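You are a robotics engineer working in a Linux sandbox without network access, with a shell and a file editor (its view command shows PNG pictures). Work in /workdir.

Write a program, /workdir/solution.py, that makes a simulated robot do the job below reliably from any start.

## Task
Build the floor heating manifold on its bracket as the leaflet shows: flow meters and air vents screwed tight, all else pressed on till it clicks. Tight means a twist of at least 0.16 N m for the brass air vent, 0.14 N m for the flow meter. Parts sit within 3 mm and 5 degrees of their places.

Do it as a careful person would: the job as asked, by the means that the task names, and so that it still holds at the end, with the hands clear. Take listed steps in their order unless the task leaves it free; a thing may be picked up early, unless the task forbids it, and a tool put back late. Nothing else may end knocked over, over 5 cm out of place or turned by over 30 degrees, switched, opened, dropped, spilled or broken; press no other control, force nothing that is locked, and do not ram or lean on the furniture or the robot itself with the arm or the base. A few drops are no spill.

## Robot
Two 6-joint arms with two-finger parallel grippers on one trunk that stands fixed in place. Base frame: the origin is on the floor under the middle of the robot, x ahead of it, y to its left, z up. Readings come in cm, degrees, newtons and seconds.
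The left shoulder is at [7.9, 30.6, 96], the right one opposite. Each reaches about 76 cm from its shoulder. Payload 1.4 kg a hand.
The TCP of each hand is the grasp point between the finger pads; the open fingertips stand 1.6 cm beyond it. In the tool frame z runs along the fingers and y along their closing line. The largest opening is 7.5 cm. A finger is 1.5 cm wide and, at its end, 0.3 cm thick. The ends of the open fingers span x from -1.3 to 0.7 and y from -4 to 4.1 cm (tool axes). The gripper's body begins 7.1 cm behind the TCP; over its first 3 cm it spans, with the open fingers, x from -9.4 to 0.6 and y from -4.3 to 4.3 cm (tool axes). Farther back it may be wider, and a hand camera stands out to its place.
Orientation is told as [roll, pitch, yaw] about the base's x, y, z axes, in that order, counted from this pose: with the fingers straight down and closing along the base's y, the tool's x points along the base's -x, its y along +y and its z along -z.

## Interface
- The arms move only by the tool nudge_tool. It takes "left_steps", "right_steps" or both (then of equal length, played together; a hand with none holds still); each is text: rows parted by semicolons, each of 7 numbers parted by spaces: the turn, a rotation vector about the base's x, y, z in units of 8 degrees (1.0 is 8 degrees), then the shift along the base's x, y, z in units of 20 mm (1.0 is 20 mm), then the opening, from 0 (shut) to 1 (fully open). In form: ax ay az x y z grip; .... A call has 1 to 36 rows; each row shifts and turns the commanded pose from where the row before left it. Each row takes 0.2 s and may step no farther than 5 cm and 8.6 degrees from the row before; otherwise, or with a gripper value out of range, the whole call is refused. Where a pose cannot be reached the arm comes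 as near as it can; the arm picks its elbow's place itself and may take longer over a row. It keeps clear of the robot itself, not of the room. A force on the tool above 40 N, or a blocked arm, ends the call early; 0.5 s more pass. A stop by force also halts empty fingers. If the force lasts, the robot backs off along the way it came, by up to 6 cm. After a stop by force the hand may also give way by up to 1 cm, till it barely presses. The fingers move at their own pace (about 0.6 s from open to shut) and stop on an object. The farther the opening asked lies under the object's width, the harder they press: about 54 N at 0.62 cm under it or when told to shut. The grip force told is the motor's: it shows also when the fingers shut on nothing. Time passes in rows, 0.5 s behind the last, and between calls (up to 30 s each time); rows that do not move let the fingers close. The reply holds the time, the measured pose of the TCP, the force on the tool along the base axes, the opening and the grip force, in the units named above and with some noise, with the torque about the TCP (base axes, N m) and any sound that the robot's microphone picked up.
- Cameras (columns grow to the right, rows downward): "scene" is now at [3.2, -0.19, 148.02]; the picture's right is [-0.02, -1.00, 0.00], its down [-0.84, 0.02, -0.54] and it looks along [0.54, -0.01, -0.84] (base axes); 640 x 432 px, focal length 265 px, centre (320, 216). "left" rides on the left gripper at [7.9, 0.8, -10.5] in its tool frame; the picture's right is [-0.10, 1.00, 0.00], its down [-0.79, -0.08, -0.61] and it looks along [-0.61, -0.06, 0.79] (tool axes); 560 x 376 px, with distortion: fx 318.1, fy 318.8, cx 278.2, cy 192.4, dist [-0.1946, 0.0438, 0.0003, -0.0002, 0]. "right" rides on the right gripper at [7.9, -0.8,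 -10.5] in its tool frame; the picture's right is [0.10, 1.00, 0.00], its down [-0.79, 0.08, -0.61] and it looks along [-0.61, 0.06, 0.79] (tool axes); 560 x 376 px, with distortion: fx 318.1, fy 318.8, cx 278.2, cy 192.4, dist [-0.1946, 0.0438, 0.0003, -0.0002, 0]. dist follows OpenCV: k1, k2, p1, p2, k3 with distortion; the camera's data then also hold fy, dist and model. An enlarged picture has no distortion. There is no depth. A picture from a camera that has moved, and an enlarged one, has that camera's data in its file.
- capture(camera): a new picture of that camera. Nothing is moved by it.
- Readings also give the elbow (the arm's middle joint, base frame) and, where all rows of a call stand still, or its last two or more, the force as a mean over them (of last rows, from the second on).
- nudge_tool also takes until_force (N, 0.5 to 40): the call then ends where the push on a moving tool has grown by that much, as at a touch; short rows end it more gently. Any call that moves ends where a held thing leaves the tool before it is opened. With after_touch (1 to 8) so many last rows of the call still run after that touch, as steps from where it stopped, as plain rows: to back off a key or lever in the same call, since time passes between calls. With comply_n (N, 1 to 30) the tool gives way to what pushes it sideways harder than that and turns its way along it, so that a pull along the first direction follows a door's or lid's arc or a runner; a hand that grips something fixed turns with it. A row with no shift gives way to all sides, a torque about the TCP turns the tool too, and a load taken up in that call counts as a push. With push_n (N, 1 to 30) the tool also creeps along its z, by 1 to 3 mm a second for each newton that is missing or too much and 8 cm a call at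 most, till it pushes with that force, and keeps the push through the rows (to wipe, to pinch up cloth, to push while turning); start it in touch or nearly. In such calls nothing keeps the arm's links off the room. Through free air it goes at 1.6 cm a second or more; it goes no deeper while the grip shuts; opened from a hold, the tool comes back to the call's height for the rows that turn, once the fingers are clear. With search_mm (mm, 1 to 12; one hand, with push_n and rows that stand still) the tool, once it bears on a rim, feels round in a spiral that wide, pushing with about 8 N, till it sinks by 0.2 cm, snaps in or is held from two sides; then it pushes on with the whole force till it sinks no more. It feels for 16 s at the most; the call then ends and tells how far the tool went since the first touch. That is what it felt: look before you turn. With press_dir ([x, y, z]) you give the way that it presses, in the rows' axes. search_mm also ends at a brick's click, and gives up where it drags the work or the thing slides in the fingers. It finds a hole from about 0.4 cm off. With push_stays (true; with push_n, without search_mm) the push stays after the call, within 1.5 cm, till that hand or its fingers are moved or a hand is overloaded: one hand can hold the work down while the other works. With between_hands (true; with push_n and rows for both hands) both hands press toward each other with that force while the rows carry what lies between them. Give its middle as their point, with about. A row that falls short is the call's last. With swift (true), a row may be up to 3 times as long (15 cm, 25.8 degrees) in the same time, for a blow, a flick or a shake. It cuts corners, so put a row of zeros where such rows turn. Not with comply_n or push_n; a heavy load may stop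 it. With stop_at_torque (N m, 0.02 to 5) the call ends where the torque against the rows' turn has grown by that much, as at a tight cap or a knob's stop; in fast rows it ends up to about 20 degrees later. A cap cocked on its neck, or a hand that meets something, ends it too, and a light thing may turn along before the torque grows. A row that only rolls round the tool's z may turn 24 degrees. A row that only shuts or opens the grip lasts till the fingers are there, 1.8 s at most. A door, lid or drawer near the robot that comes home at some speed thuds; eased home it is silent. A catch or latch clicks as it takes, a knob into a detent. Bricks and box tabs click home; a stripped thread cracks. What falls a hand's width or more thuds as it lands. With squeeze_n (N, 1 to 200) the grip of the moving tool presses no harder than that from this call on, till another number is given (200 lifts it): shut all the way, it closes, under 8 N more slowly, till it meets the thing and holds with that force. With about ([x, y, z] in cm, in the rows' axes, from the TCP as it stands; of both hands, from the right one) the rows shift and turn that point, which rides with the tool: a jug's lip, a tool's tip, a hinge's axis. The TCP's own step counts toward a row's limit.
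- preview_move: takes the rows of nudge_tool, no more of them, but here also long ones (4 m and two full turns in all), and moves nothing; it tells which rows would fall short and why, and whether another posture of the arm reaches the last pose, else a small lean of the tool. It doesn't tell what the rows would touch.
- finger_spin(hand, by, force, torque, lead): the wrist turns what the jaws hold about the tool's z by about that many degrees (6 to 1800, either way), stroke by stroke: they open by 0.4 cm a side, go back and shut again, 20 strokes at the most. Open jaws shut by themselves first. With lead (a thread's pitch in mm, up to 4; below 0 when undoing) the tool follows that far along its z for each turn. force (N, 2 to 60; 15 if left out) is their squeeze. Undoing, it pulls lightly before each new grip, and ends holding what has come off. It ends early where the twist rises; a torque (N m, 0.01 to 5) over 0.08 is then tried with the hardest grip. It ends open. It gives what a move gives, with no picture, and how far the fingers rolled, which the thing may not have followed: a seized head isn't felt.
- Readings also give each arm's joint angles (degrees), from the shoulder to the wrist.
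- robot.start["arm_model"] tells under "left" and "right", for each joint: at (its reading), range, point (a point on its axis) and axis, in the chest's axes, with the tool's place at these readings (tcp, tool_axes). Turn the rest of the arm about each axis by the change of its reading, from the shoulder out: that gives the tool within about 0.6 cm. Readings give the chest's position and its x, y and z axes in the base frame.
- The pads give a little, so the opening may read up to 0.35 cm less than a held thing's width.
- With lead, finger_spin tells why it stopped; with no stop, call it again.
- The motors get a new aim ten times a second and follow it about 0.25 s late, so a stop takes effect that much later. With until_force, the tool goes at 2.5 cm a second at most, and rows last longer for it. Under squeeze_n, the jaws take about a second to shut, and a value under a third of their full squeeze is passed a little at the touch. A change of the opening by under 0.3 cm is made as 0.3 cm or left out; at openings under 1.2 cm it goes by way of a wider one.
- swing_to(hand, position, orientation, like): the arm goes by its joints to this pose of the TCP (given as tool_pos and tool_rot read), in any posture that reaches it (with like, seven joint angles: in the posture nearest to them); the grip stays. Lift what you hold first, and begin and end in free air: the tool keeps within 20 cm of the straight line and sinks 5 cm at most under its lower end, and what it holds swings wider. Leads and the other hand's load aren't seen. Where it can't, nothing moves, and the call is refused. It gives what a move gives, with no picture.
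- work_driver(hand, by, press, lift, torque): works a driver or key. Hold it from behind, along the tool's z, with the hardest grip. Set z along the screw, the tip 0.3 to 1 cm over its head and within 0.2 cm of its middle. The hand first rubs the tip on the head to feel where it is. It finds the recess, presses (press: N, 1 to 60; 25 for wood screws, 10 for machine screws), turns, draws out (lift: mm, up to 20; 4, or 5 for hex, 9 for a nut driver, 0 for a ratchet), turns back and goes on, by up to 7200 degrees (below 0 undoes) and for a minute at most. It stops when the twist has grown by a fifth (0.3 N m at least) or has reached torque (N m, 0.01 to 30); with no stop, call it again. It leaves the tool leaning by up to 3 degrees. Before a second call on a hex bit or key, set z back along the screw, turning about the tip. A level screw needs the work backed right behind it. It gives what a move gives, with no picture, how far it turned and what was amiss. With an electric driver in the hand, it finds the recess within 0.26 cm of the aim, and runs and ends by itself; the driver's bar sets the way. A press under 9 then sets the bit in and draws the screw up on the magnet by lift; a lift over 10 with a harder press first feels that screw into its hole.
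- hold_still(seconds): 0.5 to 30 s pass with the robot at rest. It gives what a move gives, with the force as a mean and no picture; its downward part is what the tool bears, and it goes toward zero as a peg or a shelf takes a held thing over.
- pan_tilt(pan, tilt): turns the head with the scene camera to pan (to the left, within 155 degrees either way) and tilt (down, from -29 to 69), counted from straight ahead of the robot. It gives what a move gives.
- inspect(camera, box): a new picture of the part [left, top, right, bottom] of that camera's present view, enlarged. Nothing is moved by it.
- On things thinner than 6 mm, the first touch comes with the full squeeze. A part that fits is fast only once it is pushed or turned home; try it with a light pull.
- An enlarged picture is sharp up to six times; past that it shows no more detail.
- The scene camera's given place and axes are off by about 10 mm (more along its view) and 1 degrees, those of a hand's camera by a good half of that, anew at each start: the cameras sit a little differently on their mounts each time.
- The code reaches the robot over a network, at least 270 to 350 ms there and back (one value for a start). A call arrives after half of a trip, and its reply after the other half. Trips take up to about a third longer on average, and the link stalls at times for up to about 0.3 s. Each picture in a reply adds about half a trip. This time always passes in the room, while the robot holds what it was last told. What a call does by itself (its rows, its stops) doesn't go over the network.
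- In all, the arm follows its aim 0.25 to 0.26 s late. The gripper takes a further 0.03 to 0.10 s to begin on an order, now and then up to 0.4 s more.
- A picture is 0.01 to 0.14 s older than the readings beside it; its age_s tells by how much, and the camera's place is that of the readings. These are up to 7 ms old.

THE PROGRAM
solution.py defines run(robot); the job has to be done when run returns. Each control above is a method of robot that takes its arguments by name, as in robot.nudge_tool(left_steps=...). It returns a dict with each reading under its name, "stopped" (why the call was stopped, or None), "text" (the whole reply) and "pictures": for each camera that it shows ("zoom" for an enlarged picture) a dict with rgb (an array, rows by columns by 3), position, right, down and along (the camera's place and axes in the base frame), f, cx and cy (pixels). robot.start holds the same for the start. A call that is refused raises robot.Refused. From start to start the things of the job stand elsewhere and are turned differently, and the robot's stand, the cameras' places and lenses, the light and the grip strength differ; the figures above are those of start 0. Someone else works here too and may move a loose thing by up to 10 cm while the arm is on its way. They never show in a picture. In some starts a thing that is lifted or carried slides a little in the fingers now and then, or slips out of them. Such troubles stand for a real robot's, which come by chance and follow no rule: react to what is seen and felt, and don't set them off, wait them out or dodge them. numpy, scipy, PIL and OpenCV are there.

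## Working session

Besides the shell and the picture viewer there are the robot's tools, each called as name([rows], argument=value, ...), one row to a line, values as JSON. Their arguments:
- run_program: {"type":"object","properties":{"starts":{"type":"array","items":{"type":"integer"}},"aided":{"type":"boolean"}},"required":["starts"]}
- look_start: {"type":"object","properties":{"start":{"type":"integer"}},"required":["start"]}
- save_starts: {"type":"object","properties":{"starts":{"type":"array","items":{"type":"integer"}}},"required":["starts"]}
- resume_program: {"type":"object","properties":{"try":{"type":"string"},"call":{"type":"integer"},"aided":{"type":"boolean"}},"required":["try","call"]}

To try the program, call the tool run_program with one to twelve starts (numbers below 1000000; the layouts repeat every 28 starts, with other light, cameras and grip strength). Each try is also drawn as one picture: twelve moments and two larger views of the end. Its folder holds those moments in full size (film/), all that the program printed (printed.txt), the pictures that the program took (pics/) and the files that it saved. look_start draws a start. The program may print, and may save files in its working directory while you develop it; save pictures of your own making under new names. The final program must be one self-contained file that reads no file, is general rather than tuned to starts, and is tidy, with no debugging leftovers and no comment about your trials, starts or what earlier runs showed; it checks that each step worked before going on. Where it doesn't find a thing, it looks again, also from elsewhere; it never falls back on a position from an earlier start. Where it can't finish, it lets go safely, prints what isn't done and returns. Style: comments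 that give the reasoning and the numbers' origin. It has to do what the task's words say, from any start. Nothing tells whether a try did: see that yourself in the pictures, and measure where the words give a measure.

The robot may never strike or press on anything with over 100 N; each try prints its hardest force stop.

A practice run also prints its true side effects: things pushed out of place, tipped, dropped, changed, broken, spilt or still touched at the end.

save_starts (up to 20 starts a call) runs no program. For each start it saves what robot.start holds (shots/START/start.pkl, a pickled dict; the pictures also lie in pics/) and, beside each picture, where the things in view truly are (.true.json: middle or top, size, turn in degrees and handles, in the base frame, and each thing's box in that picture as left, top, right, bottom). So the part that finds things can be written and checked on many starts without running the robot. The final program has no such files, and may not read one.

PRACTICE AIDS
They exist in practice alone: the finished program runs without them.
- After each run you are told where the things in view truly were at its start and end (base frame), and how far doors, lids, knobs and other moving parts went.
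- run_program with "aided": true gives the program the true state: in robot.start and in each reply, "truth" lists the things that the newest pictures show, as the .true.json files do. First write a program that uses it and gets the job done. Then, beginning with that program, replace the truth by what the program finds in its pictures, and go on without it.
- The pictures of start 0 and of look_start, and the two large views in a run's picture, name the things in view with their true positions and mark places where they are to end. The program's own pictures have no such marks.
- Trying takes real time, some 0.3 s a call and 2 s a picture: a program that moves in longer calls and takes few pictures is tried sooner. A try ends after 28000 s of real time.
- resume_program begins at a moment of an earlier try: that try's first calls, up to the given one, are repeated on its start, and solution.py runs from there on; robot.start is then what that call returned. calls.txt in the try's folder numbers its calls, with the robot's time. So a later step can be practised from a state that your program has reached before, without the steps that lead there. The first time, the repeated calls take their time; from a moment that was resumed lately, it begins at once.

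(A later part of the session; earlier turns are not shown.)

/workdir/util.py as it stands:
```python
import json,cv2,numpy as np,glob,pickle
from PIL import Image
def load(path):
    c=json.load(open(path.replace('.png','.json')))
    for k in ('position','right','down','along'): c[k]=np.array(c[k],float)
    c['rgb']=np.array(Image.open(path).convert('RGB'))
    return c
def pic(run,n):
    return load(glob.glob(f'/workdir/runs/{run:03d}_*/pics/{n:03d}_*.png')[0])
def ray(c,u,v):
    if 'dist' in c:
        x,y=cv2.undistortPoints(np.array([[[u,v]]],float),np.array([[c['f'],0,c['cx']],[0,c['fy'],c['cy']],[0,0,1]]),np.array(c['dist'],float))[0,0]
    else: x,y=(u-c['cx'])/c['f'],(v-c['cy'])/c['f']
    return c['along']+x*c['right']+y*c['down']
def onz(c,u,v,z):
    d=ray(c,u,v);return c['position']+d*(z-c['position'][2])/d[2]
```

```bash
cd /workdir; cat src/50_cell.py src/70_job.py
```

```text
# ---------------------------------------------------------------- what is known of the table, and how it is kept up

KIT = {'blue bar': 1, 'red bar': 1, 'flow meter': 3, 'air vent': 2, 'collar': 3, 'valve head': 3,
       'blue thermometer': 1, 'red thermometer': 1}
# How high each thing's origin stands above the table as delivered: on the bars' rest, or sunk in the drilled block.
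STOCK = {'blue bar': 2.6, 'red bar': 2.6, 'flow meter': 1.4, 'air vent': 1.4, 'collar': 0, 'valve head': 0,
         'blue thermometer': 0.2, 'red thermometer': 0.2}
TABLE_TOP = Thing('table', flat([55, 0, TABLE]))
PARKED = {'left': pose([28, 44, 100], attitude(30, 10)), 'right': pose([25, -48, 100], attitude(-40, 10))}


class Cell:
    """The robot at its table: the things on it, the pictures that tell where they are, and moves that keep clear."""

    def __init__(self, robot):
        self.robot, self.things, self.stands = robot, [], []
        self.arms = {side: Arm(robot, side) for side in ('left', 'right')}

    def note(self, *words):
        pass

    def named(self, name, fixed=False):
        return [thing for thing in self.things if thing.name == name and thing.fixed == fixed]

    def obstacles(self, *but):
        return [TABLE_TOP] + [thing for thing in self.stands + self.things if thing not in but]

    # ---- the head's camera

    def head_view(self, point, width):
        """An enlarged picture round a point, about so many cm wide there."""
        box = self.scene.box_round(carry(inv(self.head), point), width)
        return View(self.robot.inspect(camera='scene', box=box)['pictures']['zoom'])

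    def find_bracket(self):
        """The bracket on the level table is the datum: the head camera's pose is corrected to agree with it."""
        self.robot.pan_tilt(pan=-5, tilt=55)
        self.scene = View(self.robot.capture(camera='scene')['pictures']['scene'])
        self.head, self.cast = self.scene.read, self.scene.rgb.reshape(-1, 3).mean(0)
        shape = SHAPES['bracket']
        for y in (0, -25, 25):
            view = self.head_view([55, y, TABLE], 62)
            found = scan(view, view.read, colour_maps(view, self.cast), shape,
                         [flat([0, 0, TABLE], yaw) for yaw in range(-40, 41, 4)], 2)
            if found and found[0][0] > 0.45:
                break
        else:
            raise Trouble('the bracket is not in sight')
        view = self.head_view(carry(found[0][1], [5, 0, 3]), 40)
        seen, fit = refit(view, view.read, shape, found[0][1], [1, 1, 1, 0.7, 0.7, 1])
        self.bracket = Thing('bracket', flat([*seen[:2, 3], TABLE], yaw_of(seen)), fixed=True)
        self.head = self.bracket.pose @ inv(seen) @ view.read
        self.things = [self.bracket]
        self.note('bracket', fit.support, self.bracket.pose[:2, 3], yaw_of(seen))

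    def judge(self, view, maps, name, T, sigma):
        """Fits a part to the head's picture from pose T on; gives how well edges and colours agree, and the pose."""
        covers = [(thing.shape, inv(self.head) @ thing.pose, 0.0) for thing in self.stands + self.things if thing.fixed]
        T, fit = refit(view, self.head, SHAPES[name], T, sigma, covers)
        return fit.support * colour_scores(view, self.head, maps, SHAPES[name], T, np.zeros((1, 3)))[0], T

    def occupant(self, name, seat, heights):
        """The part that stands in this seat at one of these heights, or None."""
        view = self.head_view(carry(seat, SHAPES[name].middle()), 44 if SHAPES[name].large() else 22)
        maps = colour_maps(view, self.cast)
        merit, T = max((self.judge(view, maps, name, lifted(seat, height), [0.15, 0.15, 0.3, 3, 3, 1]) for height in heights),
                       key=lambda found: found[0])
        self.note('occupant', name, merit, gap(T, seat))
        if merit > 0.4:
            thing = Thing(name, T)
            thing.level = False
            return thing

    def survey(self):
        """Finds the loose things on the table anew; both arms must be parked."""
        views = [self.head_view([52, y, TABLE], 58) for y in (24, -5, -34)]
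        maps = [colour_maps(view, self.cast) for view in views]
        self.things = [thing for thing in self.things if thing.fixed or not thing.level]
        for view, colours in zip(views, maps):
            free = 1 - silhouette(view, self.head, self.things)
            colours.update({colour: free * likeness for colour, likeness in colours.items()})
        for name, count in KIT.items():
            count -= len(self.named(name, fixed=True))
            yaws = range(30, 151, 4) if name.endswith('bar') else [0]
            rests = [flat([0, 0, TABLE + STOCK[name]], yaw) for yaw in yaws]
            found = [f for view, colours in zip(views, maps) if count
                     for f in scan(view, self.head, colours, SHAPES[name], rests, count + 2)]
            for merit, T in sorted(found, key=lambda f: -f[0]):
                middle = carry(T, SHAPES[name].middle())
                if merit > 0.3 and len(self.named(name)) < count and room(middle[None], self.things) > 0.5:
                    self.things.append(Thing(name, flat([*T[:2, 3], TABLE + STOCK[name]], yaw_of(T))))
                    self.note('found', name, merit, T[:2, 3], yaw_of(T))

    def find_stands(self):
        """The rest lies under the two bars, and the three meters stand in the block's back row, 6.3 cm off its middle."""
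        bars, meters = self.named('blue bar') + self.named('red bar'), self.named('flow meter')
        if len(bars) == 2:
            middle = np.mean([bar.pose[:2, 3] for bar in bars], axis=0)
            self.stands.append(Thing('rest', flat([*middle, TABLE], yaw_of(bars[0].pose))))
        if len(meters) == 3:
            right, middle, left = sorted((meter.pose[:2, 3] for meter in meters), key=lambda place: place[1])
            yaw = np.degrees(np.arctan2(right[0] - left[0], left[1] - right[1]))
            self.stands.append(Thing('block', flat([*middle, TABLE], yaw) @ pose([-6.3, 0, 0])))

    # ---- the hands' cameras

    def covers(self, arm, T, but):
        """All that may hide a thing from the camera of a hand at T."""
        to_camera = inv(T @ arm.mount)
        covers = [(finger_shape(arm.width()), inv(arm.mount), 0.1)]
        if arm.held and arm.held is not but:
            covers.append((arm.held.shape, inv(arm.mount) @ arm.hold, 0.1))
        return covers + [(thing.shape, to_camera @ thing.pose, 0.0 if thing.fixed else 0.1)
                         for thing in self.stands + self.things if thing not in (but, arm.held)]

    def see_hand(self, arm, view, q, give=0.0):
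        """The hand's true pose by the fixed things in its picture, and its covariance; None if they don't show.
        give is how far (cm) contact may have bent the arm."""
        T, sigma = arm.pose_at(q), np.hypot(1.5 * arm.doubt(q), give * np.array([1, 1, 1, 3, 3, 3]))
        sights = [Sight(view, thing.shape, lambda x, P=thing.pose: inv(nudged(T, x) @ arm.mount) @ P,
                        lambda x, thing=thing: self.covers(arm, nudged(T, x), thing))
                  for thing in self.things if thing.fixed and thing is not arm.held]
        fit = Fit(sights, sigma)
        self.note('  hand', fit.support, fit.count, fit.x)
        return (nudged(T, fit.x), fit.cov) if fit.support > 0.38 and fit.count > 60 else None

    def locate_hand(self, arm, view, q):
        """Learns the pose of a hand in free air."""
        seen = self.see_hand(arm, view, q)
        if seen:
            arm.learn(q, seen[0], 4 * seen[1] + np.diag([0.02, 0.02, 0.02, 0.05, 0.05, 0.05]) ** 2)

    def locate_thing(self, arm, view, q, thing, play):
        """Learns where a loose thing stands, up to play off its noted place, and from its known height the hand's."""
        if not thing.level:
            self.locate_hand(arm, view, q)
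        T, free = arm.pose_at(q), 0.01 if thing.level else play
        fit = Fit([Sight(view, thing.shape, lambda x: inv(nudged(T, x[:6]) @ arm.mount) @ nudged(thing.pose, x[6:]),
                         self.covers(arm, T, thing))],
                  np.r_[1.5 * arm.doubt(q), play, play, free, 8 * free, 8 * free, 3 * play if thing.shape.large() else 0.01])
        self.note('  thing', thing.name, fit.support, fit.count, fit.x)
        if fit.support < 0.45 or fit.count < 20:
            return False
        arm.learn(q, nudged(T, fit.x[:6]), 4 * fit.cov[:6, :6] + np.diag([0.05, 0.05, 0.03, 0.2, 0.2, 0.2]) ** 2)
        fitted = nudged(thing.pose, fit.x[6:])
        thing.pose = pose((arm.pose_at(q) @ inv(nudged(T, fit.x[:6])) @ fitted)[:3, 3], fitted[:3, :3])
        return True

    def check_hold(self, arm, view, q):
        """The fingers hide a part's flanks, so its pose in them is measured anew only where it has plainly slid."""
        hold = arm.hold
        sights = [Sight(view, arm.held.shape, lambda x: inv(arm.mount) @ nudged(hold, x, TOE),
                        self.covers(arm, arm.pose_at(q), arm.held))]
        stays = Fit(sights, [0.02, 0.02, 0.02, 0.2, 0.2, 0.2], search=False)
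        slid = Fit(sights, [0.2, 0.05, 0.2, 1, 3, 1])
        if max(stays.support, slid.support) < 0.45:
            slid = Fit(sights, [0.5, 0.05, 0.5, 2, 10, 2])
        moved = slid.support > max(stays.support + 0.05, 0.45)
        self.note('  held', stays.support, slid.support, 'SLID' if moved else '', slid.x)
        arm.hold = nudged(hold, slid.x if moved else stays.x * [0, 1, 0, 1, 0, 1], TOE)

    def calibrate_mount(self, arm):
        """The fingers show where the camera truly sits on the hand."""
        fit = Fit([Sight(arm.first_view, finger_shape(arm.width()), lambda x: nudged(inv(arm.mount), x))], [0.5] * 3 + [0.6] * 3)
        arm.mount = inv(nudged(inv(arm.mount), fit.x))
        self.note('mount', fit.support, fit.x)

    def calibrate(self, arm):
        """Three looks at the bracket in differing postures tell most of the arm's errors."""
        side = 1 if arm.side == 'left' else -1
        for x, y, z, azimuth, tilt in ((-8, 10, 17, 30, 35), (-3, 9, 16, 65, 52), (2, 2, 17, 5, 55)):
            self.travel(arm, self.bracket.pose @ pose([x, side * y, z], attitude(-side * azimuth, tilt)))
            self.locate_hand(arm, *arm.look())

    # ---- moves that keep clear

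    def clearance(self, arm, T, but=None):
        """How far the hand at T and what it holds stay from everything else."""
        points = list(hand_points(arm, arm.opening if arm.held is None else arm.width()))
        if arm.held:
            points.append(carry(arm.hold, arm.held.shape.hull()))
        return room(carry(T, np.vstack(points)), self.obstacles(arm.held, but))

    def standoff(self, arm, T, but=None):
        """A pose some 5 cm from T with a clear way to it: back along the fingers, or as much steeper as is needed."""
        def free(share):
            way = share * UP - (1 - share) * T[:3, 2]
            poses = [pose(length * unit(way)) @ T for length in (2.5, 4, 5.5)]
            return min(ease(arm, poses[-1]) / 2, 1.2, *(self.clearance(arm, P, but) for P in poses)), poses[-1]

        return max(map(free, (0, 0.25, 0.5, 0.75)), key=lambda option: option[0])[1]

    def raised(self, arm, T, height):
        """T at this height at least, drawn back toward the shoulder as far as reach demands."""
        back = unit(np.r_[arm.chain.points[0, :2] - T[:2, 3], 0])
        for pull in range(12):
            higher = pose(pull * back + max(height - T[2, 3], 0) * UP) @ T
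            if ease(arm, higher) > 0:
                return higher
        return T

    def travel(self, arm, goal, rest=3):
        """Goes to the goal, rising on the way as far as is needed to pass 2 cm clear of everything."""
        start, end = arm.pose_at(arm.goal), arm.within_reach(goal)
        pace = 2.5 if arm.held else 4.0
        margin = min(2.0, self.clearance(arm, start) - 0.1, self.clearance(arm, goal) - 0.1)
        for height in min(start[2, 3], goal[2, 3]) + np.array([0, 3, 6, 9, 12, 16, 20]):
            stops = [arm.goal] + [arm.within_reach(self.raised(arm, T, height)) for T in (start, goal) if T[2, 3] < height] + [end]
            legs = [(a, b) for a, b in zip(stops, stops[1:])]
            if all(self.clearance(arm, arm.pose_at(q)) > margin for a, b in legs for q in arm.swing(b, 1.5, a)):
                break
        arm.move([q for a, b in legs for q in arm.swing(b, pace, a)], rest)

    def park(self, arm):
        if norm(gap(arm.pose_at(arm.goal), PARKED[arm.side])[:3]) > 5:
            self.travel(arm, PARKED[arm.side], rest=0)

    def make_way_for(self, arm):
        for other in self.arms.values():
            if other is not arm:
                self.park(other)


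# ---------------------------------------------------------------- the job

def steps(bracket):
    """The leaflet's steps in their order, as (part, its place in words, its seat)."""
    blue, red = (bracket @ pose(RAILS[colour]) for colour in ('blue', 'red'))
    ports = list(zip(('left', 'middle', 'right'), PORTS))
    bars = (('red', red), ('blue', blue))
    return ([('blue bar', 'front rail', blue), ('red bar', 'rear rail', red)]
            + [('flow meter', word + ' socket', red @ pose([0, y, BODY + 0.1])) for word, y in ports]
            + [('air vent', word + ' bar', bar @ pose([0, VENT_PORT, BODY + 0.1])) for word, bar in bars]
            + [('collar', word + ' meter', red @ pose([0, y, BODY + 1.3])) for word, y in ports]
            + [('valve head', word + ' boss', blue @ pose([0, y, BODY + 0.45])) for word, y in ports]
            + [(word + ' thermometer', word + ' bar', bar @ pose([0, POCKET, BODY + 0.1])) for word, bar in bars])


class Job(Fitter):
    """Builds the manifold step by step; a step that goes wrong is tried again from a fresh look at the table."""

    def prepare(self):
        for arm in self.arms.values():
            self.calibrate_mount(arm)
            self.park(arm)
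        self.find_bracket()
        self.survey()
        self.find_stands()
        self.steps = steps(self.bracket.pose)
        for side in ('right', 'left'):
            self.make_way_for(self.arms[side])
            self.calibrate(self.arms[side])

    def bring(self, plan, seat):
        """Takes a part and sets it loosely into this place. Gives the seat, turned the way the part is held: as
        seen and as felt."""
        self.note('plan', plan.merit, plan.arm.side, plan.thing.name, plan.thing.pose[:2, 3], *plan[3:])
        arm, fitting = plan.arm, FITTINGS[plan.thing.name]
        self.take(plan)
        seat = seat @ flat([0, 0, 0], plan.set_azimuth - plan.take_azimuth)
        arm.heard, felt = '', None
        if plan.thing.stands_in(seat):
            felt = self.sink(arm, seat, np.zeros(3))
        else:
            self.lift(arm)
            self.travel(arm, lifted(seat, fitting.clear + 1.2) @ inv(arm.hold))
            if fitting.clear > fitting.rim + 0.2:
                self.align(arm, seat, fitting.clear + 0.5)
        return seat, self.enter(arm, seat) if felt is None else felt

    def stopovers(self, name, seat):
        """Free holes in which such a part can stand while it changes hands."""
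        kin = [other for other in FITTINGS if FITTINGS[other] == FITTINGS[name] and not SHAPES[name].large()]
        return [place for part, _, place in self.steps if part in kin and place is not seat
                and all(norm(thing.pose[:3, 3] - place[:3, 3]) > 1 for thing in self.things)]

    def relay(self, name, seat, least):
        """Where one arm cannot well reach both a part and its seat, the part is first put within the other's reach."""
        legs = []
        for place in self.stopovers(name, seat):
            first = self.plan(self.named(name), place)
            second = first and self.plan([Thing(name, lifted(place, FITTINGS[name].loose))], seat)
            if second and min(first.merit, second.merit) > least:
                legs.append((min(first.merit, second.merit), first, place))
        if legs:
            _, first, place = max(legs, key=lambda leg: leg[0])
            self.bring(first, place)
            first.thing.pose, first.thing.level = lifted(place, FITTINGS[name].loose), False
            self.release(first.arm, first.grip.width + SPARE)

    def choose(self, name, seat):
        """The way to bring a part to this seat; one that stands there already comes first."""
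        things = [thing for thing in self.named(name) if thing.stands_in(seat)] or self.named(name)
        if not things:
            raise Trouble('no %s is in sight' % name)
        plan = self.plan(things, seat)
        if (not plan or plan.merit < 0.15) and not things[0].stands_in(seat):
            self.relay(name, seat, plan.merit + 0.1 if plan else -1)
            plan = self.plan(things, seat)
        if not plan:
            raise Trouble('no hand can bring the %s to its place' % name)
        return plan

    def mount(self, name, seat):
        arm, thing = None, next((thing for thing in self.named(name) if thing.started and thing.stands_in(seat)), None)
        if not thing:
            plan = self.choose(name, seat)
            arm, thing = plan.arm, plan.thing
            turned, felt = self.bring(plan, seat)
            if name in THREADED:
                self.start_thread(arm, turned, felt, plan.end_azimuth - plan.set_azimuth)
            else:
                self.press(arm, felt)
            thing.pose, thing.level, thing.fixed = lifted(seat, 0.5 * thing.started), False, not thing.started
            self.release(arm, plan.grip.width + SPARE)
        if name in THREADED:
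            arm = self.screw(thing, seat, arm)
            thing.pose = seat
            off = self.inspect(arm, thing)
            if norm(off[:3]) > 0.35:
                raise Trouble('the %s sits %.1f cm off its place' % (name, norm(off[:3])))
            thing.fixed = True
        else:
            thing.fixed = False
            try:
                self.inspect(arm, thing)
            finally:
                thing.fixed = True

    def recover(self, name, seat):
        for arm in self.arms.values():
            if arm.opening < 1 or self.clearance(arm, arm.here()) < 1:
                self.release(arm, min(arm.width() + SPARE, OPENING) if arm.opening < 1 else arm.opening)
            self.park(arm)
        self.things = [thing for thing in self.things if thing.fixed or thing.started]
        for place in [seat] + self.stopovers(name, seat):
            if not any(thing.stands_in(place) and thing.name == name for thing in self.things):
                thing = self.occupant(name, place, {0.0, FITTINGS[name].loose, FITTINGS[name].rim})
                self.things += [thing] if thing else []
        self.survey()

    def build(self):
        for name, where, seat in self.steps:
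            self.do_step(name, where, seat)

    def do_step(self, name, where, seat):
        for _ in range(4):
            if any(thing.stands_in(seat) for thing in self.named(name, fixed=True)):
                return True
            try:
                self.mount(name, seat)
                return True
            except Trouble as trouble:
                print('%s, %s: %s' % (name, where, trouble))
                self.recover(name, seat)
        return False
```

```bash
cd /workdir; cat src/60_fitter.py; cat devx.py
```

```text
# ---------------------------------------------------------------- taking a part and bringing it to its place

# Heights of a part's foot over its seat: from clear up it is free of everything, at rim it stands if it misses its
# hole, below throat it is surely in, and at loose it lies before it is pressed or screwed home. Then its weight in N.
Fitting = namedtuple('Fitting', 'clear rim throat loose weight', defaults=[0.0])
FITTINGS = {
    'blue bar': Fitting(2.2, 2.2, 1.55, 0.2, 5.5),
    'red bar': Fitting(2.2, 2.2, 1.55, 0.2, 5.5),
    'flow meter': Fitting(0.8, 0.8, 0.63, 0.53),
    'air vent': Fitting(0.8, 0.8, 0.63, 0.53),
    'collar': Fitting(5.2, 3.8, 3.25, 0.0),
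    'valve head': Fitting(1.15, 1.15, 0.75, 0.3),
    'blue thermometer': Fitting(2.0, 2.0, 1.55, 0.4),
    'red thermometer': Fitting(2.0, 2.0, 1.55, 0.4),
}
THREADED = {'flow meter': GRIPS['flow meter'][:1], 'air vent': GRIPS['air vent']}   # with the grips to turn them by
THREAD = 1080                                   # degrees from loose to home
TIGHT = 0.22                                    # N m: a good third more than is asked for the vents
WRIST_TORQUE = 4.0                              # N m; much more, and the wrist lags so far that it counts as blocked

Plan = namedtuple('Plan', 'merit arm thing grip tilt take_azimuth set_azimuth end_azimuth')
Stroke = namedtuple('Stroke', 'merit arm grip tilt first last')


def sweep_from(comfort, start):
    """The azimuth up to which the hand can turn clockwise from AZIMUTHS[start], by 120 degrees at most."""
    end = start
    while end > max(0, start - 16) and comfort[end - 1] > 0.2:
        end -= 1
    return AZIMUTHS[end]


class Fitter(Cell):
    """The skills that the job is made of."""

    def plans(self, arm, grip, things, seat):
        """The ways for this arm to bring one of these like things to the seat with this grip."""
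        name = things[0].name
        sets = comforts(arm, seat, grip, FITTINGS[name].clear + 1.0, self.obstacles(*things) + [Thing(name, seat)]
                        + [thing for thing in things if not thing.stands_in(seat)])
        for thing in sorted(things, key=lambda thing: norm(thing.pose[:3, 3] - arm.chain.points[0])) if sets.any() else ():
            takes, puts = comforts(arm, thing.pose, grip, 2.5, self.obstacles(), TILTS[sets.any(1)]), sets
            one_heading = thing.shape.large() or thing.stands_in(seat)
            if one_heading:
                takes = puts = np.minimum(takes, sets)
            # Among equals, take the middle of what is possible; to start a thread, leave room to turn.
            takes, puts = (c + 0.2 * cv2.GaussianBlur(c, (0, 0), 1.5) * (c > 0) for c in (takes, puts))
            plans = []
            for tilt, take, put, comfort in zip(TILTS, takes, puts, sets):
                ends = np.array([sweep_from(comfort, k) for k in range(len(AZIMUTHS))])
                put = put * (0.4 + 0.6 * np.minimum((AZIMUTHS - ends) / 75, 1) if name in THREADED else 1)
                if take.any() and put.any():
                    plans.append(Plan(min(take.max(), put.max()) - 0.004 * abs(tilt - 40), arm, thing, grip, tilt,
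                                      AZIMUTHS[(put if one_heading else take).argmax()], AZIMUTHS[put.argmax()],
                                      ends[put.argmax()]))
            yield from sorted(plans, key=lambda plan: -plan.merit)[:1]

    def plan(self, things, seat):
        """The first way that is comfortable, or else the best one; None if there is none."""
        best = None
        for arm in sorted(self.arms.values(), key=lambda arm: norm(things[0].pose[:3, 3] - arm.chain.points[0])):
            for plan in (plan for grip in GRIPS[things[0].name] for plan in self.plans(arm, grip, things, seat)):
                if plan.merit > 0.8:
                    return plan
                if not best or plan.merit > best.merit:
                    best = plan
        return best

    def settle(self, arm, goal, point, within=0.15):
        """Goes straight to the goal; each move scatters by a millimetre, so it tries till this point is near enough."""
        for _ in range(4):
            arm.move(arm.straight(goal, 0.8))
            miss = carry(arm.here(), point) - carry(goal, point)
            if max(norm(miss[:2]), abs(miss[2])) < within:
                break

    def grasp(self, arm, thing, grip):
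        arm.hand(0, grip.squeeze)
        self.note('  width', arm.width())
        if not -0.5 < arm.width() - grip.width < 0.25:
            raise Trouble('the fingers shut to %.1f cm on the %s' % (arm.width(), thing.name))

    def take(self, plan):
        arm, thing, grip = plan.arm, plan.thing, plan.grip

        def at():
            return grip_pose(thing.pose, grip, plan.take_azimuth, plan.tilt)

        self.make_way_for(arm)
        arm.opening, arm.squeeze = grip.width + SPARE, 200
        self.travel(arm, self.standoff(arm, at(), thing))
        view, q = arm.look()
        if not (self.locate_thing(arm, view, q, thing, 0.4) or self.locate_thing(arm, view, q, thing, 1.2)):
            raise Trouble('the %s is not where it was' % thing.name)
        arm.move(arm.straight(lifted(at(), 1.0), 1.5), rest=3)
        if not self.locate_thing(arm, *arm.look(), thing, 0.2):
            raise Trouble('the %s is not where it was' % thing.name)
        self.settle(arm, at(), TOE)
        view, q = arm.look(thing)
        if not self.locate_thing(arm, view, q, thing, 0.2):
            raise Trouble('the %s is not where it was' % thing.name)
        hold = inv(arm.pose_at(q)) @ thing.pose
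        self.grasp(arm, thing, grip)
        hold[1, 3] -= carry(hold, [0, 0, grip.toe])[1]          # the fingers have centred it
        arm.held, arm.hold = thing, hold

    def lift(self, arm):
        arm.load = FITTINGS[arm.held.name].weight
        arm.move(arm.toward(lifted(arm.here(), 2.5), 1.0), rest=0)

    def align(self, arm, seat, height):
        """Brings the held part over its seat, and looks till both the part and the hand are where they should be."""
        for _ in range(4):
            self.settle(arm, lifted(seat, height) @ inv(arm.hold), arm.hold[:3, 3])
            view, q = arm.look()
            self.check_hold(arm, view, q)
            self.locate_hand(arm, view, q)
            off = gap(arm.here() @ arm.hold, lifted(seat, height))
            self.note('  off', off)
            if norm(off[:2]) < 0.15 and abs(off[2]) < 0.3 and norm(off[3:5]) < 1.2:
                break

    def lower(self, arm, seat, height):
        arm.follow(arm.straight(lifted(seat, height) @ inv(arm.hold), 0.4))

    def gauge(self, arm, seat):
        """How far the held part is off its seat, while it touches there."""
        view, q = arm.look()
        self.check_hold(arm, view, q)
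        seen = self.see_hand(arm, view, q, give=0.2)
        off = gap((seen[0] if seen else arm.here()) @ arm.hold, seat)
        self.note('  gauge', off, 'by joints', gap(arm.here() @ arm.hold, seat)[:3], arm.force())
        return off

    def felt(self, arm, seat):
        """The seat moved sideways to where the joints feel the part in its hole: aimed there, nothing jams."""
        return pose(np.r_[gap(arm.here() @ arm.hold, seat)[:2], 0]) @ seat

    def sink(self, arm, seat, aim):
        """Lowers the held part into its hole, aiming so far beside it. If it bears on the rim, it is led round a
        spiral. Gives the seat as felt, or None if it did not go in."""
        fitting = FITTINGS[arm.held.name]
        aimed = pose(aim) @ lifted(seat, fitting.throat - 0.1)
        self.lower(arm, aimed, 0)
        for radii in ([], 0.1 + 0.017 * np.arange(30)):
            spots = [rot([0, 0, 36 * k]) @ [radius, 0, 0] for k, radius in enumerate(radii)] + [np.zeros(3)]
            arm.follow([arm.within_reach(pose(spot) @ aimed @ inv(arm.hold)) for spot in spots], push=(0, 0, -2))
            off = self.gauge(arm, seat)
            if off[2] < fitting.throat and norm(off[:2]) < 0.45:
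                for height in (fitting.loose + 0.6, fitting.loose - 0.1)[fitting.throat < fitting.loose + 0.8:]:
                    self.lower(arm, self.felt(arm, seat), height)
                return self.felt(arm, seat)

    def enter(self, arm, seat):
        """Brings the held part into its hole from above. The camera is least sure of its distance, so after a miss
        the part is lifted and aimed a little nearer or farther."""
        for shift in (0, -0.15, 0.15, -0.3, 0.3, 0):
            aim = shift * unit(arm.pose_at(arm.goal)[:3, 2] * [1, 1, 0])
            self.align(arm, pose(aim) @ seat, FITTINGS[arm.held.name].rim + 0.45)
            felt = self.sink(arm, seat, aim)
            if felt is not None:
                return felt
        raise Trouble('the %s does not go in' % arm.held.name)

    def holds(self, arm, seat, height):
        """Whether the part stays down when the hand rises by 7 mm, which pulls with about 5 N."""
        self.lower(arm, seat, height + 0.7)
        stays = self.gauge(arm, seat)[2] < height + 0.25
        if stays:
            self.lower(arm, seat, height)
        return stays

    def start_thread(self, arm, seat, felt, angle):
        """Turns the part that lies in its hole while pushing lightly, till its thread has caught."""
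        loose = FITTINGS[arm.held.name].loose
        for _ in range(3):
            turned = [felt @ flat([0, 0, loose - 0.1], a) for a in np.arange(0, angle - 1, -7.5)]
            arm.follow([arm.within_reach(T @ inv(arm.hold)) for T in turned], push=(0, 0, -4))
            if self.holds(arm, felt @ flat([0, 0, 0], angle), loose):
                arm.held.started = True
                return
            arm.move([arm.within_reach(lifted(T, 0.9) @ inv(arm.hold)) for T in turned[::-1]])
            felt = self.enter(arm, seat)
        raise Trouble('the thread of the %s does not catch' % arm.held.name)

    def push_for(self, arm, down):
        """A push with this downward part, leant along the fingers as far as the weak wrist needs."""
        lever = arm.chain.forward(arm.goal)[:3, 2] * 0.21       # from the wrist's pitch joint to the fingertips, m
        ahead = max(0.0, (down * norm(lever[:2]) - WRIST_TORQUE) / -lever[2])
        return np.r_[ahead * unit(lever[:2]), -down]

    def press(self, arm, seat):
        """Pushes the held part harder and harder till it clicks, but stays under the robot's force stop of 40 N.
        It is wriggled meanwhile, so that neither it nor the joints stick."""
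        arm.load, home = 0.0, lifted(seat, FITTINGS[arm.held.name].loose - 0.1)
        twist = 0 if arm.held.shape.large() else 3.5
        wriggle = [arm.within_reach(nudged(home, np.r_[0, 0, 0, turn]) @ inv(arm.hold)) for turn in
                   ((1, 0, twist), (0, 1, 0), (-1, 0, -twist), (0, -1, 0), (0, 0, 0))]
        for force in range(0, 50, 5):
            arm.follow(wriggle if force > 5 else wriggle[-1:], push=self.push_for(arm, force), rest=1)
            self.note('  push', force, gap(arm.here() @ arm.hold, seat)[:3], arm.force(), arm.heard)
            if arm.clicked() or norm(arm.force()) > 32:
                break
        arm.follow(wriggle[-1:])
        if not (arm.clicked() or self.holds(arm, seat, 0.0)):
            self.lower(arm, home, 0)
            raise Trouble('the %s does not click' % arm.held.name)

    def release(self, arm, opening):
        thing, arm.held, arm.load = arm.held, None, 0.0
        arm.hand(opening)
        arm.move(arm.toward(lifted(arm.pose_at(arm.goal), 0.8), 1.0), rest=0)
        arm.move(arm.toward(self.standoff(arm, arm.pose_at(arm.goal), thing)), rest=3)

    def inspect(self, arm, thing):
        """From the standoff, how far a thing at the bracket is off its noted pose."""
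        view, q = arm.look()
        self.locate_hand(arm, view, q)
        T = arm.pose_at(q)
        seen, fit = refit(view, T @ arm.mount, thing.shape, thing.pose, [0.1, 0.1, 0.3, 0.5, 0.5, 0], self.covers(arm, T, thing))
        self.note('  inspect', thing.name, fit.support, fit.count, fit.x)
        if fit.support < 0.4:
            raise Trouble('the %s is not in its place' % thing.name)
        return gap(seen, thing.pose)

    # ---- threads: the wrist cannot roll about an upright axis this far out, so the whole hand swings round the part

    def arc(self, arm, foot, grip, tilt, first, last):
        return [arm.within_reach(grip_pose(foot, grip, azimuth, tilt))
                for azimuth in np.linspace(first, last, int(abs(last - first) / 8) + 2)[1:]]

    def best_stroke(self, thing, foot, handy):
        """The grip that allows the widest swing; the arm that is already there counts a little more."""
        strokes = []
        for arm, grip in product(self.arms.values(), THREADED[thing.name]):
            for tilt, comfort in zip(TILTS, comforts(arm, foot, grip, 0.8, self.obstacles(), looking=False)):
                for k in np.flatnonzero(comfort > 0.2):
                    last = sweep_from(comfort, k)
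                    least = comfort[(AZIMUTHS >= last) & (AZIMUTHS <= AZIMUTHS[k])].min()
                    merit = (AZIMUTHS[k] - last) * (1 + least) * (1.2 if arm is handy else 1) - 0.3 * abs(tilt - 45)
                    strokes.append(Stroke(merit, arm, grip, tilt, AZIMUTHS[k], last))
        stroke = max(strokes, key=lambda stroke: stroke.merit, default=None)
        if not stroke or stroke.first - stroke.last < 20:
            raise Trouble('no hand can turn the %s' % thing.name)
        return stroke

    def screw(self, thing, seat, handy):
        """Turns a started thread home. The squeeze is chosen so that the pads slip at about 0.35 N m: twice what
        is asked, and still gentle. Gives the arm that did it."""
        foot = lifted(seat, FITTINGS[thing.name].loose / 2)
        _, arm, grip, tilt, first, last = self.best_stroke(thing, foot, handy)
        self.note('  stroke', arm.side, grip, tilt, first, last)
        self.make_way_for(arm)
        arm.opening = grip.width + SPARE
        middle = (first + last) / 2
        self.travel(arm, self.standoff(arm, grip_pose(foot, grip, middle, tilt), thing))
        self.locate_hand(arm, *arm.look())
        arm.move(arm.straight(grip_pose(lifted(foot, 0.8), grip, middle, tilt), 1.5))
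        self.locate_hand(arm, *arm.look())
        arm.move(self.arc(arm, lifted(foot, 0.8), grip, tilt, middle, first))
        self.locate_hand(arm, *arm.look())
        turned, stops = 0, 0
        while stops < 2 and turned < 1.4 * THREAD:
            self.settle(arm, grip_pose(foot, grip, first, tilt), TOE, 0.25)
            self.grasp(arm, thing, grip)
            try:
                arm.follow(self.arc(arm, foot, grip, tilt, first, last), stop_at_torque=TIGHT)
                stops = 0
            except Trouble as trouble:
                self.note('  STOP', str(trouble)[:100])
                if 'torque' not in str(trouble):
                    raise
                stops += 1
            reached = np.degrees(np.arctan2(*(inv(foot) @ arm.here())[1::-1, 2]))
            turned += first - reached
            self.note('  turned', first - reached, turned, arm.twist(seat[:3, 3]), arm.width())
            arm.hand(grip.width + SPARE)
            arm.move(self.arc(arm, foot, grip, tilt, reached, first if stops < 2 else middle), rest=0)
        self.release(arm, grip.width + SPARE)
        if stops < 2:
            raise Trouble('the %s does not get tight' % thing.name)
        return arm
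import pickle,time,os,sys,json
np.set_printoptions(precision=2,suppress=True,linewidth=200)
NAMES={'red flow bar':'red bar','blue return bar':'blue bar','flow meter':'flow meter','red locking collar':'collar','brass air vent':'air vent','white valve head':'valve head','red thermometer':'red thermometer','blue thermometer':'blue thermometer'}
def said(t): return [l for l in t.split('\n') if l and not l.startswith(('left','right','chest','head','time','stops so'))]
class Proxy:
    def __init__(s,robot,n=0): s.rb=robot;s.n=n;s.start=robot.start;s.Refused=robot.Refused;s.truth=[];s.t=0
    def __getattr__(s,k):
        if k.startswith('__') or k=='rb': raise AttributeError(k)
        def f(**kw):
            s.n+=1;r=getattr(s.rb,k)(**kw)
            if 'truth' in r and k in('capture','inspect'): s.truth=r['truth']
            s.t=r.get('time',s.t)
            if k=='nudge_tool' and said(r['text']): print('   [%d] SAID'%s.n,said(r['text']))
            return r
        return f
    def __getstate__(s): return dict(n=s.n,t=s.t,truth=[])
LOG=open('log.txt','a',buffering=1) if os.path.basename(os.getcwd())!='workdir' or __name__!='lib' else None
_print=print
def print(*w,**k): _print(*w,**k,file=LOG)
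def say(*w): print(*w);_print(*w)
def _note(self,*w): print('[%d %.0f]'%(self.robot.n,self.robot.t),*[round(float(x),2) if isinstance(x,(float,np.floating)) else x for x in w])
Cell.note=_note
def _ns():
    import types;m=types.ModuleType('devns');m.__dict__.update(globals());sys.modules['devns']=m
    for v in list(globals().values()):
        if isinstance(v,type) and v.__module__ in('<run_path>','devns','__main__'): v.__module__='devns'
def save(c,tag):
    _ns();pickle.dump(c,open('ck_%s.pkl'%tag,'wb'));print('CHECKPOINT',tag,c.robot.n)
def restore(robot,path):
    _ns();c=pickle.load(open('/workdir/runs/'+path,'rb'));c.robot.__dict__.update(rb=robot,start=robot.start,Refused=robot.Refused);return c
def show(a,tag):
    r=a.reply;k=a.side;T=a.here()
    print('[%d %.0f]'%(a.robot.n,r['time']),tag,'err',gap(T,a.pose_at(a.goal)),'p',T[:3,3],'F',a.force(),r[k+'_torque'],r[k+'_gripper_width'],r[k+'_finger_force'])
def truth(c,name,near=None):
    ts=[t for t in c.robot.truth if NAMES.get(t['name'])==name]
    if near is not None: ts=sorted(ts,key=lambda t:norm(np.array(t['centre'])-near))[:1]
    print('   TRUTH',name,*['%s yaw %s tilt %s z %s;'%(t['centre'],t['yaw'],t['tilt'],t['foot_top_z']) for t in ts])
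def hzoom(c,arm,P,k=3):
    v=arm.robot.start['pictures'][arm.side] if 0 else None
    p=carry(inv(arm.here()@arm.mount),P);u,w=278+300*p[0]/p[2],192+300*p[1]/p[2];a,b=280/k,188/k
    u=np.clip(u,a,560-a);w=np.clip(w,b,376-b)
    return c.robot.inspect(camera=arm.side,box=[int(u-a),int(w-b),int(u+a),int(w+b)])
def up(T,h): return nudged(T,[0,0,h,0,0,0])
def err(a,goal,tag=''):
    T=a.here();print('[%d %.0f]'%(a.robot.n,a.reply['time']),tag,'off',gap(T,goal),'F',a.force(),a.reply[a.side+'_torque'],a.width(),'bias',a.bias)

LOOKS=[]
_see=Cell.see_hand
def _see_hand(self,arm,view,q,give=0.0):
    r=_see(self,arm,view,q,give)
    LOOKS.append(dict(call=self.robot.n,side=arm.side,q=q,way=arm.way.copy(),aim=arm.aim.copy(),trail=list(getattr(arm,'trail',[]))[-6:],load=arm.load,give=give,seen=r,T=arm.pose_at(q),mount=arm.mount,width=arm.width(),
        held=arm.held and (arm.held.name,arm.hold.copy()),force=arm.force(),things=[(t.name,t.pose.copy(),t.fixed) for t in self.things if t is not arm.held],truth=self.robot.truth))
    return r
Cell.see_hand=_see_hand
_send=Arm.send
def _send2(self,aims,rest=0,**o):
    try: _send(self,aims,rest,**o)
    finally: self.trail=(getattr(self,'trail',[])+[self.joints()])[-8:]
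Arm.send=_send2
def dump(): pickle.dump(LOOKS,open('looks.pkl','wb'))
def tr(c,name,near):
    ts=sorted([t for t in c.robot.truth if NAMES.get(t['name'])==name],key=lambda t:norm(np.array(t['centre'])-near))[:1]
    return ' '.join('%s t%s z%s'%(t['centre'][:2],t['tilt'],t['foot_top_z'][0]) for t in ts)
```

```bash
cd /workdir; ls runs | tr '\n' ' '; echo; grep -l "left the tool" runs/*/*.txt | head -40; echo; grep -c "SLID" runs/02[5-7]*/log.txt; cat sm.sh; cat lib.py
```

```text
002_start1 003_start0 005_start0 006_start0 007_start0 008_start0 009_start0 010_start0 010_start5 011_start1 011_start2 011_start3 011_start4 011_start6 011_start7 011_start8 011_start9 012_start0 013_start0 014_start0 015_start0 016_start0 017_start0 018_start0 019_start0 020_start0 021_start0 022_start0 023_start0 024_start0 024_start2 024_start3 025_start0 025_start2 025_start7 026_start1 026_start2 026_start4 026_start5 026_start6 026_start8 027_start2 027_start4 027_start5 027_start6 
runs/014_start0/printed.txt
runs/015_start0/printed.txt
runs/025_start0/log.txt
runs/025_start0/printed.txt
runs/025_start2/log.txt
runs/025_start2/printed.txt
runs/025_start7/log.txt
runs/025_start7/printed.txt
runs/026_start2/log.txt
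runs/026_start6/log.txt
runs/027_start6/log.txt

runs/025_start0/log.txt:0
runs/025_start2/log.txt:0
runs/025_start7/log.txt:0
runs/026_start1/log.txt:0
runs/026_start2/log.txt:0
runs/026_start4/log.txt:0
runs/026_start5/log.txt:0
runs/026_start6/log.txt:0
runs/026_start8/log.txt:0
runs/027_start2/log.txt:10
runs/027_start4/log.txt:1
runs/027_start5/log.txt:5
runs/027_start6/log.txt:9
#!/bin/bash
# sm.sh run  -> troubles and failed steps of all starts of a run
for d in /workdir/runs/$1_start*; do echo "## $(basename $d)"; grep -vE '^\[[0-9]+ [0-9]+\]|^CHECK|^DONE|PRESS|TRUTH|^=== |^  *\[[0-9]+\] SAID \[.heard' $d/log.txt | sed -E 's/; the commanded pose is now the measured one//' | cut -c1-${2:-170}; done
import glob,pickle,time,json,sys
for f in sorted(glob.glob('/workdir/src/[0-8]*.py')): exec(compile(open(f).read(),f,'exec'))
from util import pic,load
from PIL import Image
np.set_printoptions(precision=2,suppress=True,linewidth=200)
_c=open('/workdir/cal.py').read();exec(_c[_c.index('def overlay'):])
def pics(folder,kind=''): return sorted(glob.glob(f'/workdir/runs/{folder}/pics/*{kind}.png'))
def start(st): return pickle.load(open(f'/workdir/shots/{st}/start.pkl','rb'))
from pk import picmap
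def ck(run,tag):
    import types
    m=types.ModuleType('devns');m.__dict__.update(globals())
    class Proxy: pass
    m.Proxy=Proxy;sys.modules['devns']=m
    return pickle.load(open(f'/workdir/runs/{run}/ck_{tag}.pkl','rb'))
def shot(run,call): return View(load(picmap(run)[call]))
def draw(view,items,scale=2,flip=True):
    """items: (shape, in_camera, covers, colour)"""
    return overlay(view,[(Trace(view,s,T,cv).pixels(T),col) for s,T,cv,col in items],scale,flip=flip)
```

```bash
cd /workdir; grep -H -B3 "left the tool" runs/025_start*/log.txt runs/026_start*/log.txt runs/027_start6/log.txt | cut -c1-220 | grep -v "^--" | tail -60; grep -h "left the tool" runs/014_start0/printed.txt runs/015_start0/printed.txt | cut -c1-200
```

```text
runs/025_start0/log.txt-[199 363]   held 0.71 149 [ 0.28 -0.01  0.35  0.11 -0.03 -0.24]
runs/025_start0/log.txt-[199 363]   hand 0.49 726 [ 0.05 -0.09 -0.07 -0.07 -0.01 -0.12]
runs/025_start0/log.txt-[199 363]   off [-0.08  0.14 -0.54 -0.12  0.32  0.14]
runs/025_start0/log.txt:   [200] SAID ['stopped in row 6 (right hand): the held thing left the tool; the commanded pose is now the measured one']
runs/025_start2/log.txt-[162 287]   held 0.63 160 [ 0.09 -0.01  0.11  0.31 -0.44 -0.52]
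runs/025_start2/log.txt-[162 287]   hand 0.69 621 [-0.06 -0.05 -0.21 -0.21  0.03 -0.17]
runs/025_start2/log.txt-[162 287]   off [-0.07 -0.25 -0.61 -0.49 -0.13 -0.56]
runs/025_start2/log.txt:   [166] SAID ['stopped in row 3 (right hand): the held thing left the tool; the commanded pose is now the measured one']
runs/025_start7/log.txt-[246 436]   held 0.76 160 [ 0.01 -0.01  0.13  0.2  -1.7  -0.26]
runs/025_start7/log.txt-[246 436]   hand 0.75 823 [-0.08 -0.02 -0.27 -0.23  0.14 -0.1 ]
runs/025_start7/log.txt-[246 436]   off [ 0.09 -0.06 -0.57  0.57 -0.84 -0.57]
runs/025_start7/log.txt:   [248] SAID ['stopped in row 3 (right hand): the held thing left the tool; the commanded pose is now the measured one']
runs/026_start2/log.txt-[361 770]   width 2.51
runs/026_start2/log.txt-[366 782]   width 2.5
runs/026_start2/log.txt-[372 796]   width 2.5
runs/026_start2/log.txt:   [373] SAID ['stopped in row 13 (left hand): the held thing left the tool; the commanded pose is now the measured one']
runs/026_start2/log.txt:flow meter, left socket: left arm stopped in row 13 (left hand): the held thing left the tool; the commanded pose is now the measured one
runs/026_start6/log.txt-[566 1420]   hand 0.73 1379 [ 0.07  0.04 -0.02  0.16  0.12  0.05]
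runs/026_start6/log.txt-[567 1424]   idle twist 1.26
runs/026_start6/log.txt-[570 1432]   width 2.57
runs/026_start6/log.txt:   [571] SAID ['stopped in row 8 (left hand): the held thing left the tool; the commanded pose is now the measured one']
runs/026_start6/log.txt:flow meter, middle socket: left arm stopped in row 8 (left hand): the held thing left the tool; the commanded pose is now the measured one
runs/027_start6/log.txt-[54 130]   thing blue bar 0.73 479 [-0.01 -0.03  0.03 -0.2  -0.16 -0.01  0.02  0.07 -0.    0.02  0.02  0.03]
runs/027_start6/log.txt-[56 132]   thing blue bar 0.78 372 [-0.01 -0.01  0.03 -0.07 -0.1  -0.01  0.02  0.04 -0.    0.01  0.01  0.06]
runs/027_start6/log.txt-[57 134]   width 2.61
runs/027_start6/log.txt:   [59] SAID ['stopped in row 7 (left hand): the held thing left the tool; the commanded pose is now the measured one']
runs/027_start6/log.txt:blue bar, front rail: left arm stopped in row 7 (left hand): the held thing left the tool; the commanded pose is now the measured one
runs/027_start6/log.txt-[448 1000]   thing valve head 0.66 269 [ 0.02  0.03 -0.01  0.2   0.01  0.   -0.02 -0.07  0.   -0.02 -0.    0.  ]
runs/027_start6/log.txt-[453 1006]   thing valve head 0.65 567 [-0.01  0.01  0.02  0.23 -0.01  0.    0.01 -0.03 -0.   -0.02  0.    0.  ]
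runs/027_start6/log.txt-[454 1009]   width 3.89
runs/027_start6/log.txt:   [456] SAID ['stopped in row 6 (right hand): the held thing left the tool; the commanded pose is now the measured one']
runs/027_start6/log.txt:valve head, left boss: right arm stopped in row 6 (right hand): the held thing left the tool; the commanded pose is now the measured one
runs/027_start6/log.txt-[470 1040]   thing valve head 0.63 268 [-0.    0.01 -0.01  0.12  0.02  0.    0.   -0.02  0.   -0.01 -0.    0.  ]
runs/027_start6/log.txt-[475 1047]   thing valve head 0.62 571 [-0.01 -0.03  0.02  0.17 -0.   -0.    0.02  0.07 -0.   -0.02  0.    0.  ]
runs/027_start6/log.txt-[476 1049]   width 3.88
runs/027_start6/log.txt:   [478] SAID ['stopped in row 5 (right hand): the held thing left the tool; the commanded pose is now the measured one']
runs/027_start6/log.txt:valve head, left boss: right arm stopped in row 5 (right hand): the held thing left the tool; the commanded pose is now the measured one
   [24] SAID ['stopped in row 8 (left hand): the held thing left the tool; the commanded pose is now the measured one']
devns.Trouble: left arm stopped in row 8 (left hand): the held thing left the tool; the commanded pose is now the measured one
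   [34] SAID ['stopped in row 4 (left hand): the held thing left the tool; the commanded pose is now the measured one']
devns.Trouble: left arm stopped in row 4 (left hand): the held thing left the tool; the commanded pose is now the measured one
```

```bash
cd /workdir; grep -h "SLID" runs/027_start*/log.txt | cut -c1-150; ls runs/027_start6 | head -30; cat cal.py | sed -n '/def overlay/,$p'
```

```text
[94 192]   held 0.56 0.66 SLID [-0.07 -0.01  0.24  0.24  0.64 -0.51]
[194 416]   held 0.64 0.74 SLID [ 0.1  -0.02 -0.06 -0.05  1.59 -0.11]
[199 423]   held 0.65 0.79 SLID [ 0.16 -0.    0.21  0.1   3.85 -0.15]
[288 630]   held 0.59 0.7 SLID [ 0.03 -0.   -0.02 -0.34  2.14  0.35]
[295 639]   held 0.65 0.74 SLID [ 0.09 -0.02  0.06  0.26  2.96 -0.44]
[299 648]   held 0.63 0.7 SLID [-0.12 -0.   -0.01  0.05 -1.03 -0.08]
[426 927]   held 0.67 0.74 SLID [-0.07 -0.   -0.01  0.04 -2.28 -0.08]
[484 1052]   held 0.61 0.67 SLID [-0.09 -0.03  0.02 -0.27  0.09  0.13]
[509 1098]   held 0.56 0.62 SLID [-0.08 -0.02  0.18 -0.19  1.33  0.17]
[535 1150]   held 0.71 0.77 SLID [ 0.03 -0.01 -0.14  0.19  0.88 -0.3 ]
[65 137]   held 0.74 0.81 SLID [-0.    0.01 -0.03 -0.01 -0.23  0.01]
[197 438]   held 0.72 0.78 SLID [-0.03 -0.01  0.06 -0.24  1.66  0.22]
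[202 445]   held 0.7 0.77 SLID [ 0.05  0.01  0.01  0.56  2.69 -0.59]
[206 454]   held 0.67 0.73 SLID [ 0.19 -0.06 -0.34  0.06 -2.57 -0.27]
[286 644]   held 0.57 0.77 SLID [-0.06 -0.01  0.01 -0.02  2.58 -0.02]
[296 661]   held 0.63 0.69 SLID [ 0.   -0.   -0.07 -0.03  1.12  0.02]
[136 304]   held 0.46 0.7 SLID [ 0.21 -0.01  0.06 -0.07  1.2   0.12]
[233 519]   held 0.6 0.75 SLID [ 0.08  0.   -0.07  0.08  3.47 -0.08]
[239 528]   held 0.68 0.73 SLID [ 0.11  0.   -0.05 -0.1   3.01  0.13]
[243 537]   held 0.61 0.67 SLID [-0.03  0.01 -0.03  0.11  0.99 -0.09]
[327 731]   held 0.33 0.72 SLID [ 0.38  0.01  0.05 -0.05  0.74  0.1 ]
[333 739]   held 0.49 0.75 SLID [-0.01 -0.    0.01  0.23  3.23 -0.28]
[337 749]   held 0.52 0.66 SLID [-0.14  0.01 -0.    0.03 -0.89  0.04]
[505 1106]   held 0.65 0.71 SLID [-0.01 -0.04 -0.24 -0.71 -2.2   0.32]
[515 1120]   held 0.66 0.71 SLID [ 0.04 -0.   -0.04 -0.18  0.89  0.2 ]
calls.txt
ck_0.pkl
ck_1.pkl
ck_10.pkl
ck_11.pkl
ck_2.pkl
ck_5.pkl
ck_6.pkl
ck_7.pkl
ck_prep.pkl
film
film.png
log.txt
looks.pkl
pics
printed.txt
solution.py
def overlay(view,items,scale=2,name=None,flip=False):
    im=cv2.resize(np.clip(view.rgb*1.3,0,255).astype(np.uint8),None,fx=scale,fy=scale,interpolation=cv2.INTER_CUBIC)
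    for px,col in items:
        for p in px:
            u,v=(p+.5)*scale-.5
            cv2.circle(im,(int(round(u*8)),int(round(v*8))),8,col,-1,cv2.LINE_AA,3)
    if flip: im=im[::-1,::-1].copy()
    if name: Image.fromarray(im).save(name)
    return im
def tile(ims,cols,name,scale=1):
    ims=[cv2.resize(i,None,fx=scale,fy=scale,interpolation=cv2.INTER_AREA) for i in ims]
    h=max(i.shape[0] for i in ims);w=max(i.shape[1] for i in ims)
    M=np.zeros((h*((len(ims)+cols-1)//cols),w*cols,3),np.uint8)
    for k,i in enumerate(ims): M[k//cols*h:k//cols*h+i.shape[0],k%cols*w:k%cols*w+i.shape[1]]=i
    Image.fromarray(M).save(name)
def pnp(view,P,px):
    r=view.rays(px)[:,:2]
    T0=None
    ok,rv_,t=cv2.solvePnP(np.array(P,float),r.astype(float),np.eye(3),None,flags=cv2.SOLVEPNP_SQPNP)
    return pose(t.ravel(),cv2.Rodrigues(rv_)[0])
def bundle(maker,dims,free,groups,reaches=(6,4,3,2,2,1.5),covers=None,verbose=True,prior=.2):
    """groups: list of dict(views=[..], T=shape pose in camera, key=shape index). maker(dims)->list of shapes"""
    dims=dict(dims);d0=dict(dims)
    for reach in reaches:
        shapes=maker(dims)
        alt=[maker({**dims,k:dims[k]+1e-4}) for k in free]
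        n=len(free)+6*len(groups);Hs=np.zeros((n,n));g=np.zeros(n);stat=[]
        for gi,G in enumerate(groups):
            sh=shapes[G.get('key',0)];T=G['T'];eye=inv(T)[:3,3];res=[]
            for v in G['views']:
                tr=Trace(v,sh,T,G.get('covers',()))
                if len(tr)<5: continue
                q,nn,w=tr.snap(T,reach);px=tr.pixels(T);r=((q-px)*nn).sum(1)
                w=w/(1+(r/(reach*.35))**2)**2
                J=np.zeros((len(r),n))
                step=4*norm(eye-np.vstack(sh.corners).mean(0))/v.focal[0]
                P0=sh.edges(eye,step)[0]
                from scipy.spatial import cKDTree
                idx=cKDTree(P0).query(tr.points)[1]
                for k,a in enumerate(alt):
                    P1=a[G.get('key',0)].edges(eye,step)[0]
                    if len(P1)==len(P0): J[:,k]=((v.project(carry(T,P1[idx]))-px)*nn).sum(1)/1e-4
                for k in range(6):
                    d=np.zeros(6);d[k]=1e-4
                    J[:,len(free)+6*gi+k]=((tr.pixels(nudged(T,d))-px)*nn).sum(1)/1e-4
                Hs+=J.T@(J*w[:,None]);g+=J.T@(w*r);res.append((len(r),w.mean().round(2),np.sqrt((w*r*r).sum()/w.sum()).round(2)))
            stat.append(res)
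        reg=np.r_[np.full(len(free),1/prior**2),np.tile([1,1,1,.3,.3,.3],len(groups))]
        g[:len(free)]-=np.array([dims[k]-d0[k] for k in free])/prior**2
        for gi,G in enumerate(groups):
            if 'prior' in G:
                sl=slice(len(free)+6*gi,len(free)+6*gi+6);reg[sl]=1/np.array(G['sig'])**2;g[sl]+=gap(G['prior'],G['T'])*reg[sl]
        x=np.linalg.solve(Hs+np.diag(reg),g)
        for k,f in enumerate(free): dims[f]+=x[k]
        for gi,G in enumerate(groups): G['T']=nudged(G['T'],x[len(free)+6*gi:len(free)+6*gi+6])
    if verbose:
        print({k:round(float(dims[k]),3) for k in free});print([[tuple(map(float,s)) for s in r] for r in stat])
    return dims

def locate(view,shape,T,sig,covers=(),about=None):
    F=Fit([Sight(view,shape,lambda x:nudged(T,x,about),covers)],sig)
    return nudged(T,F.x,about),F.support
```

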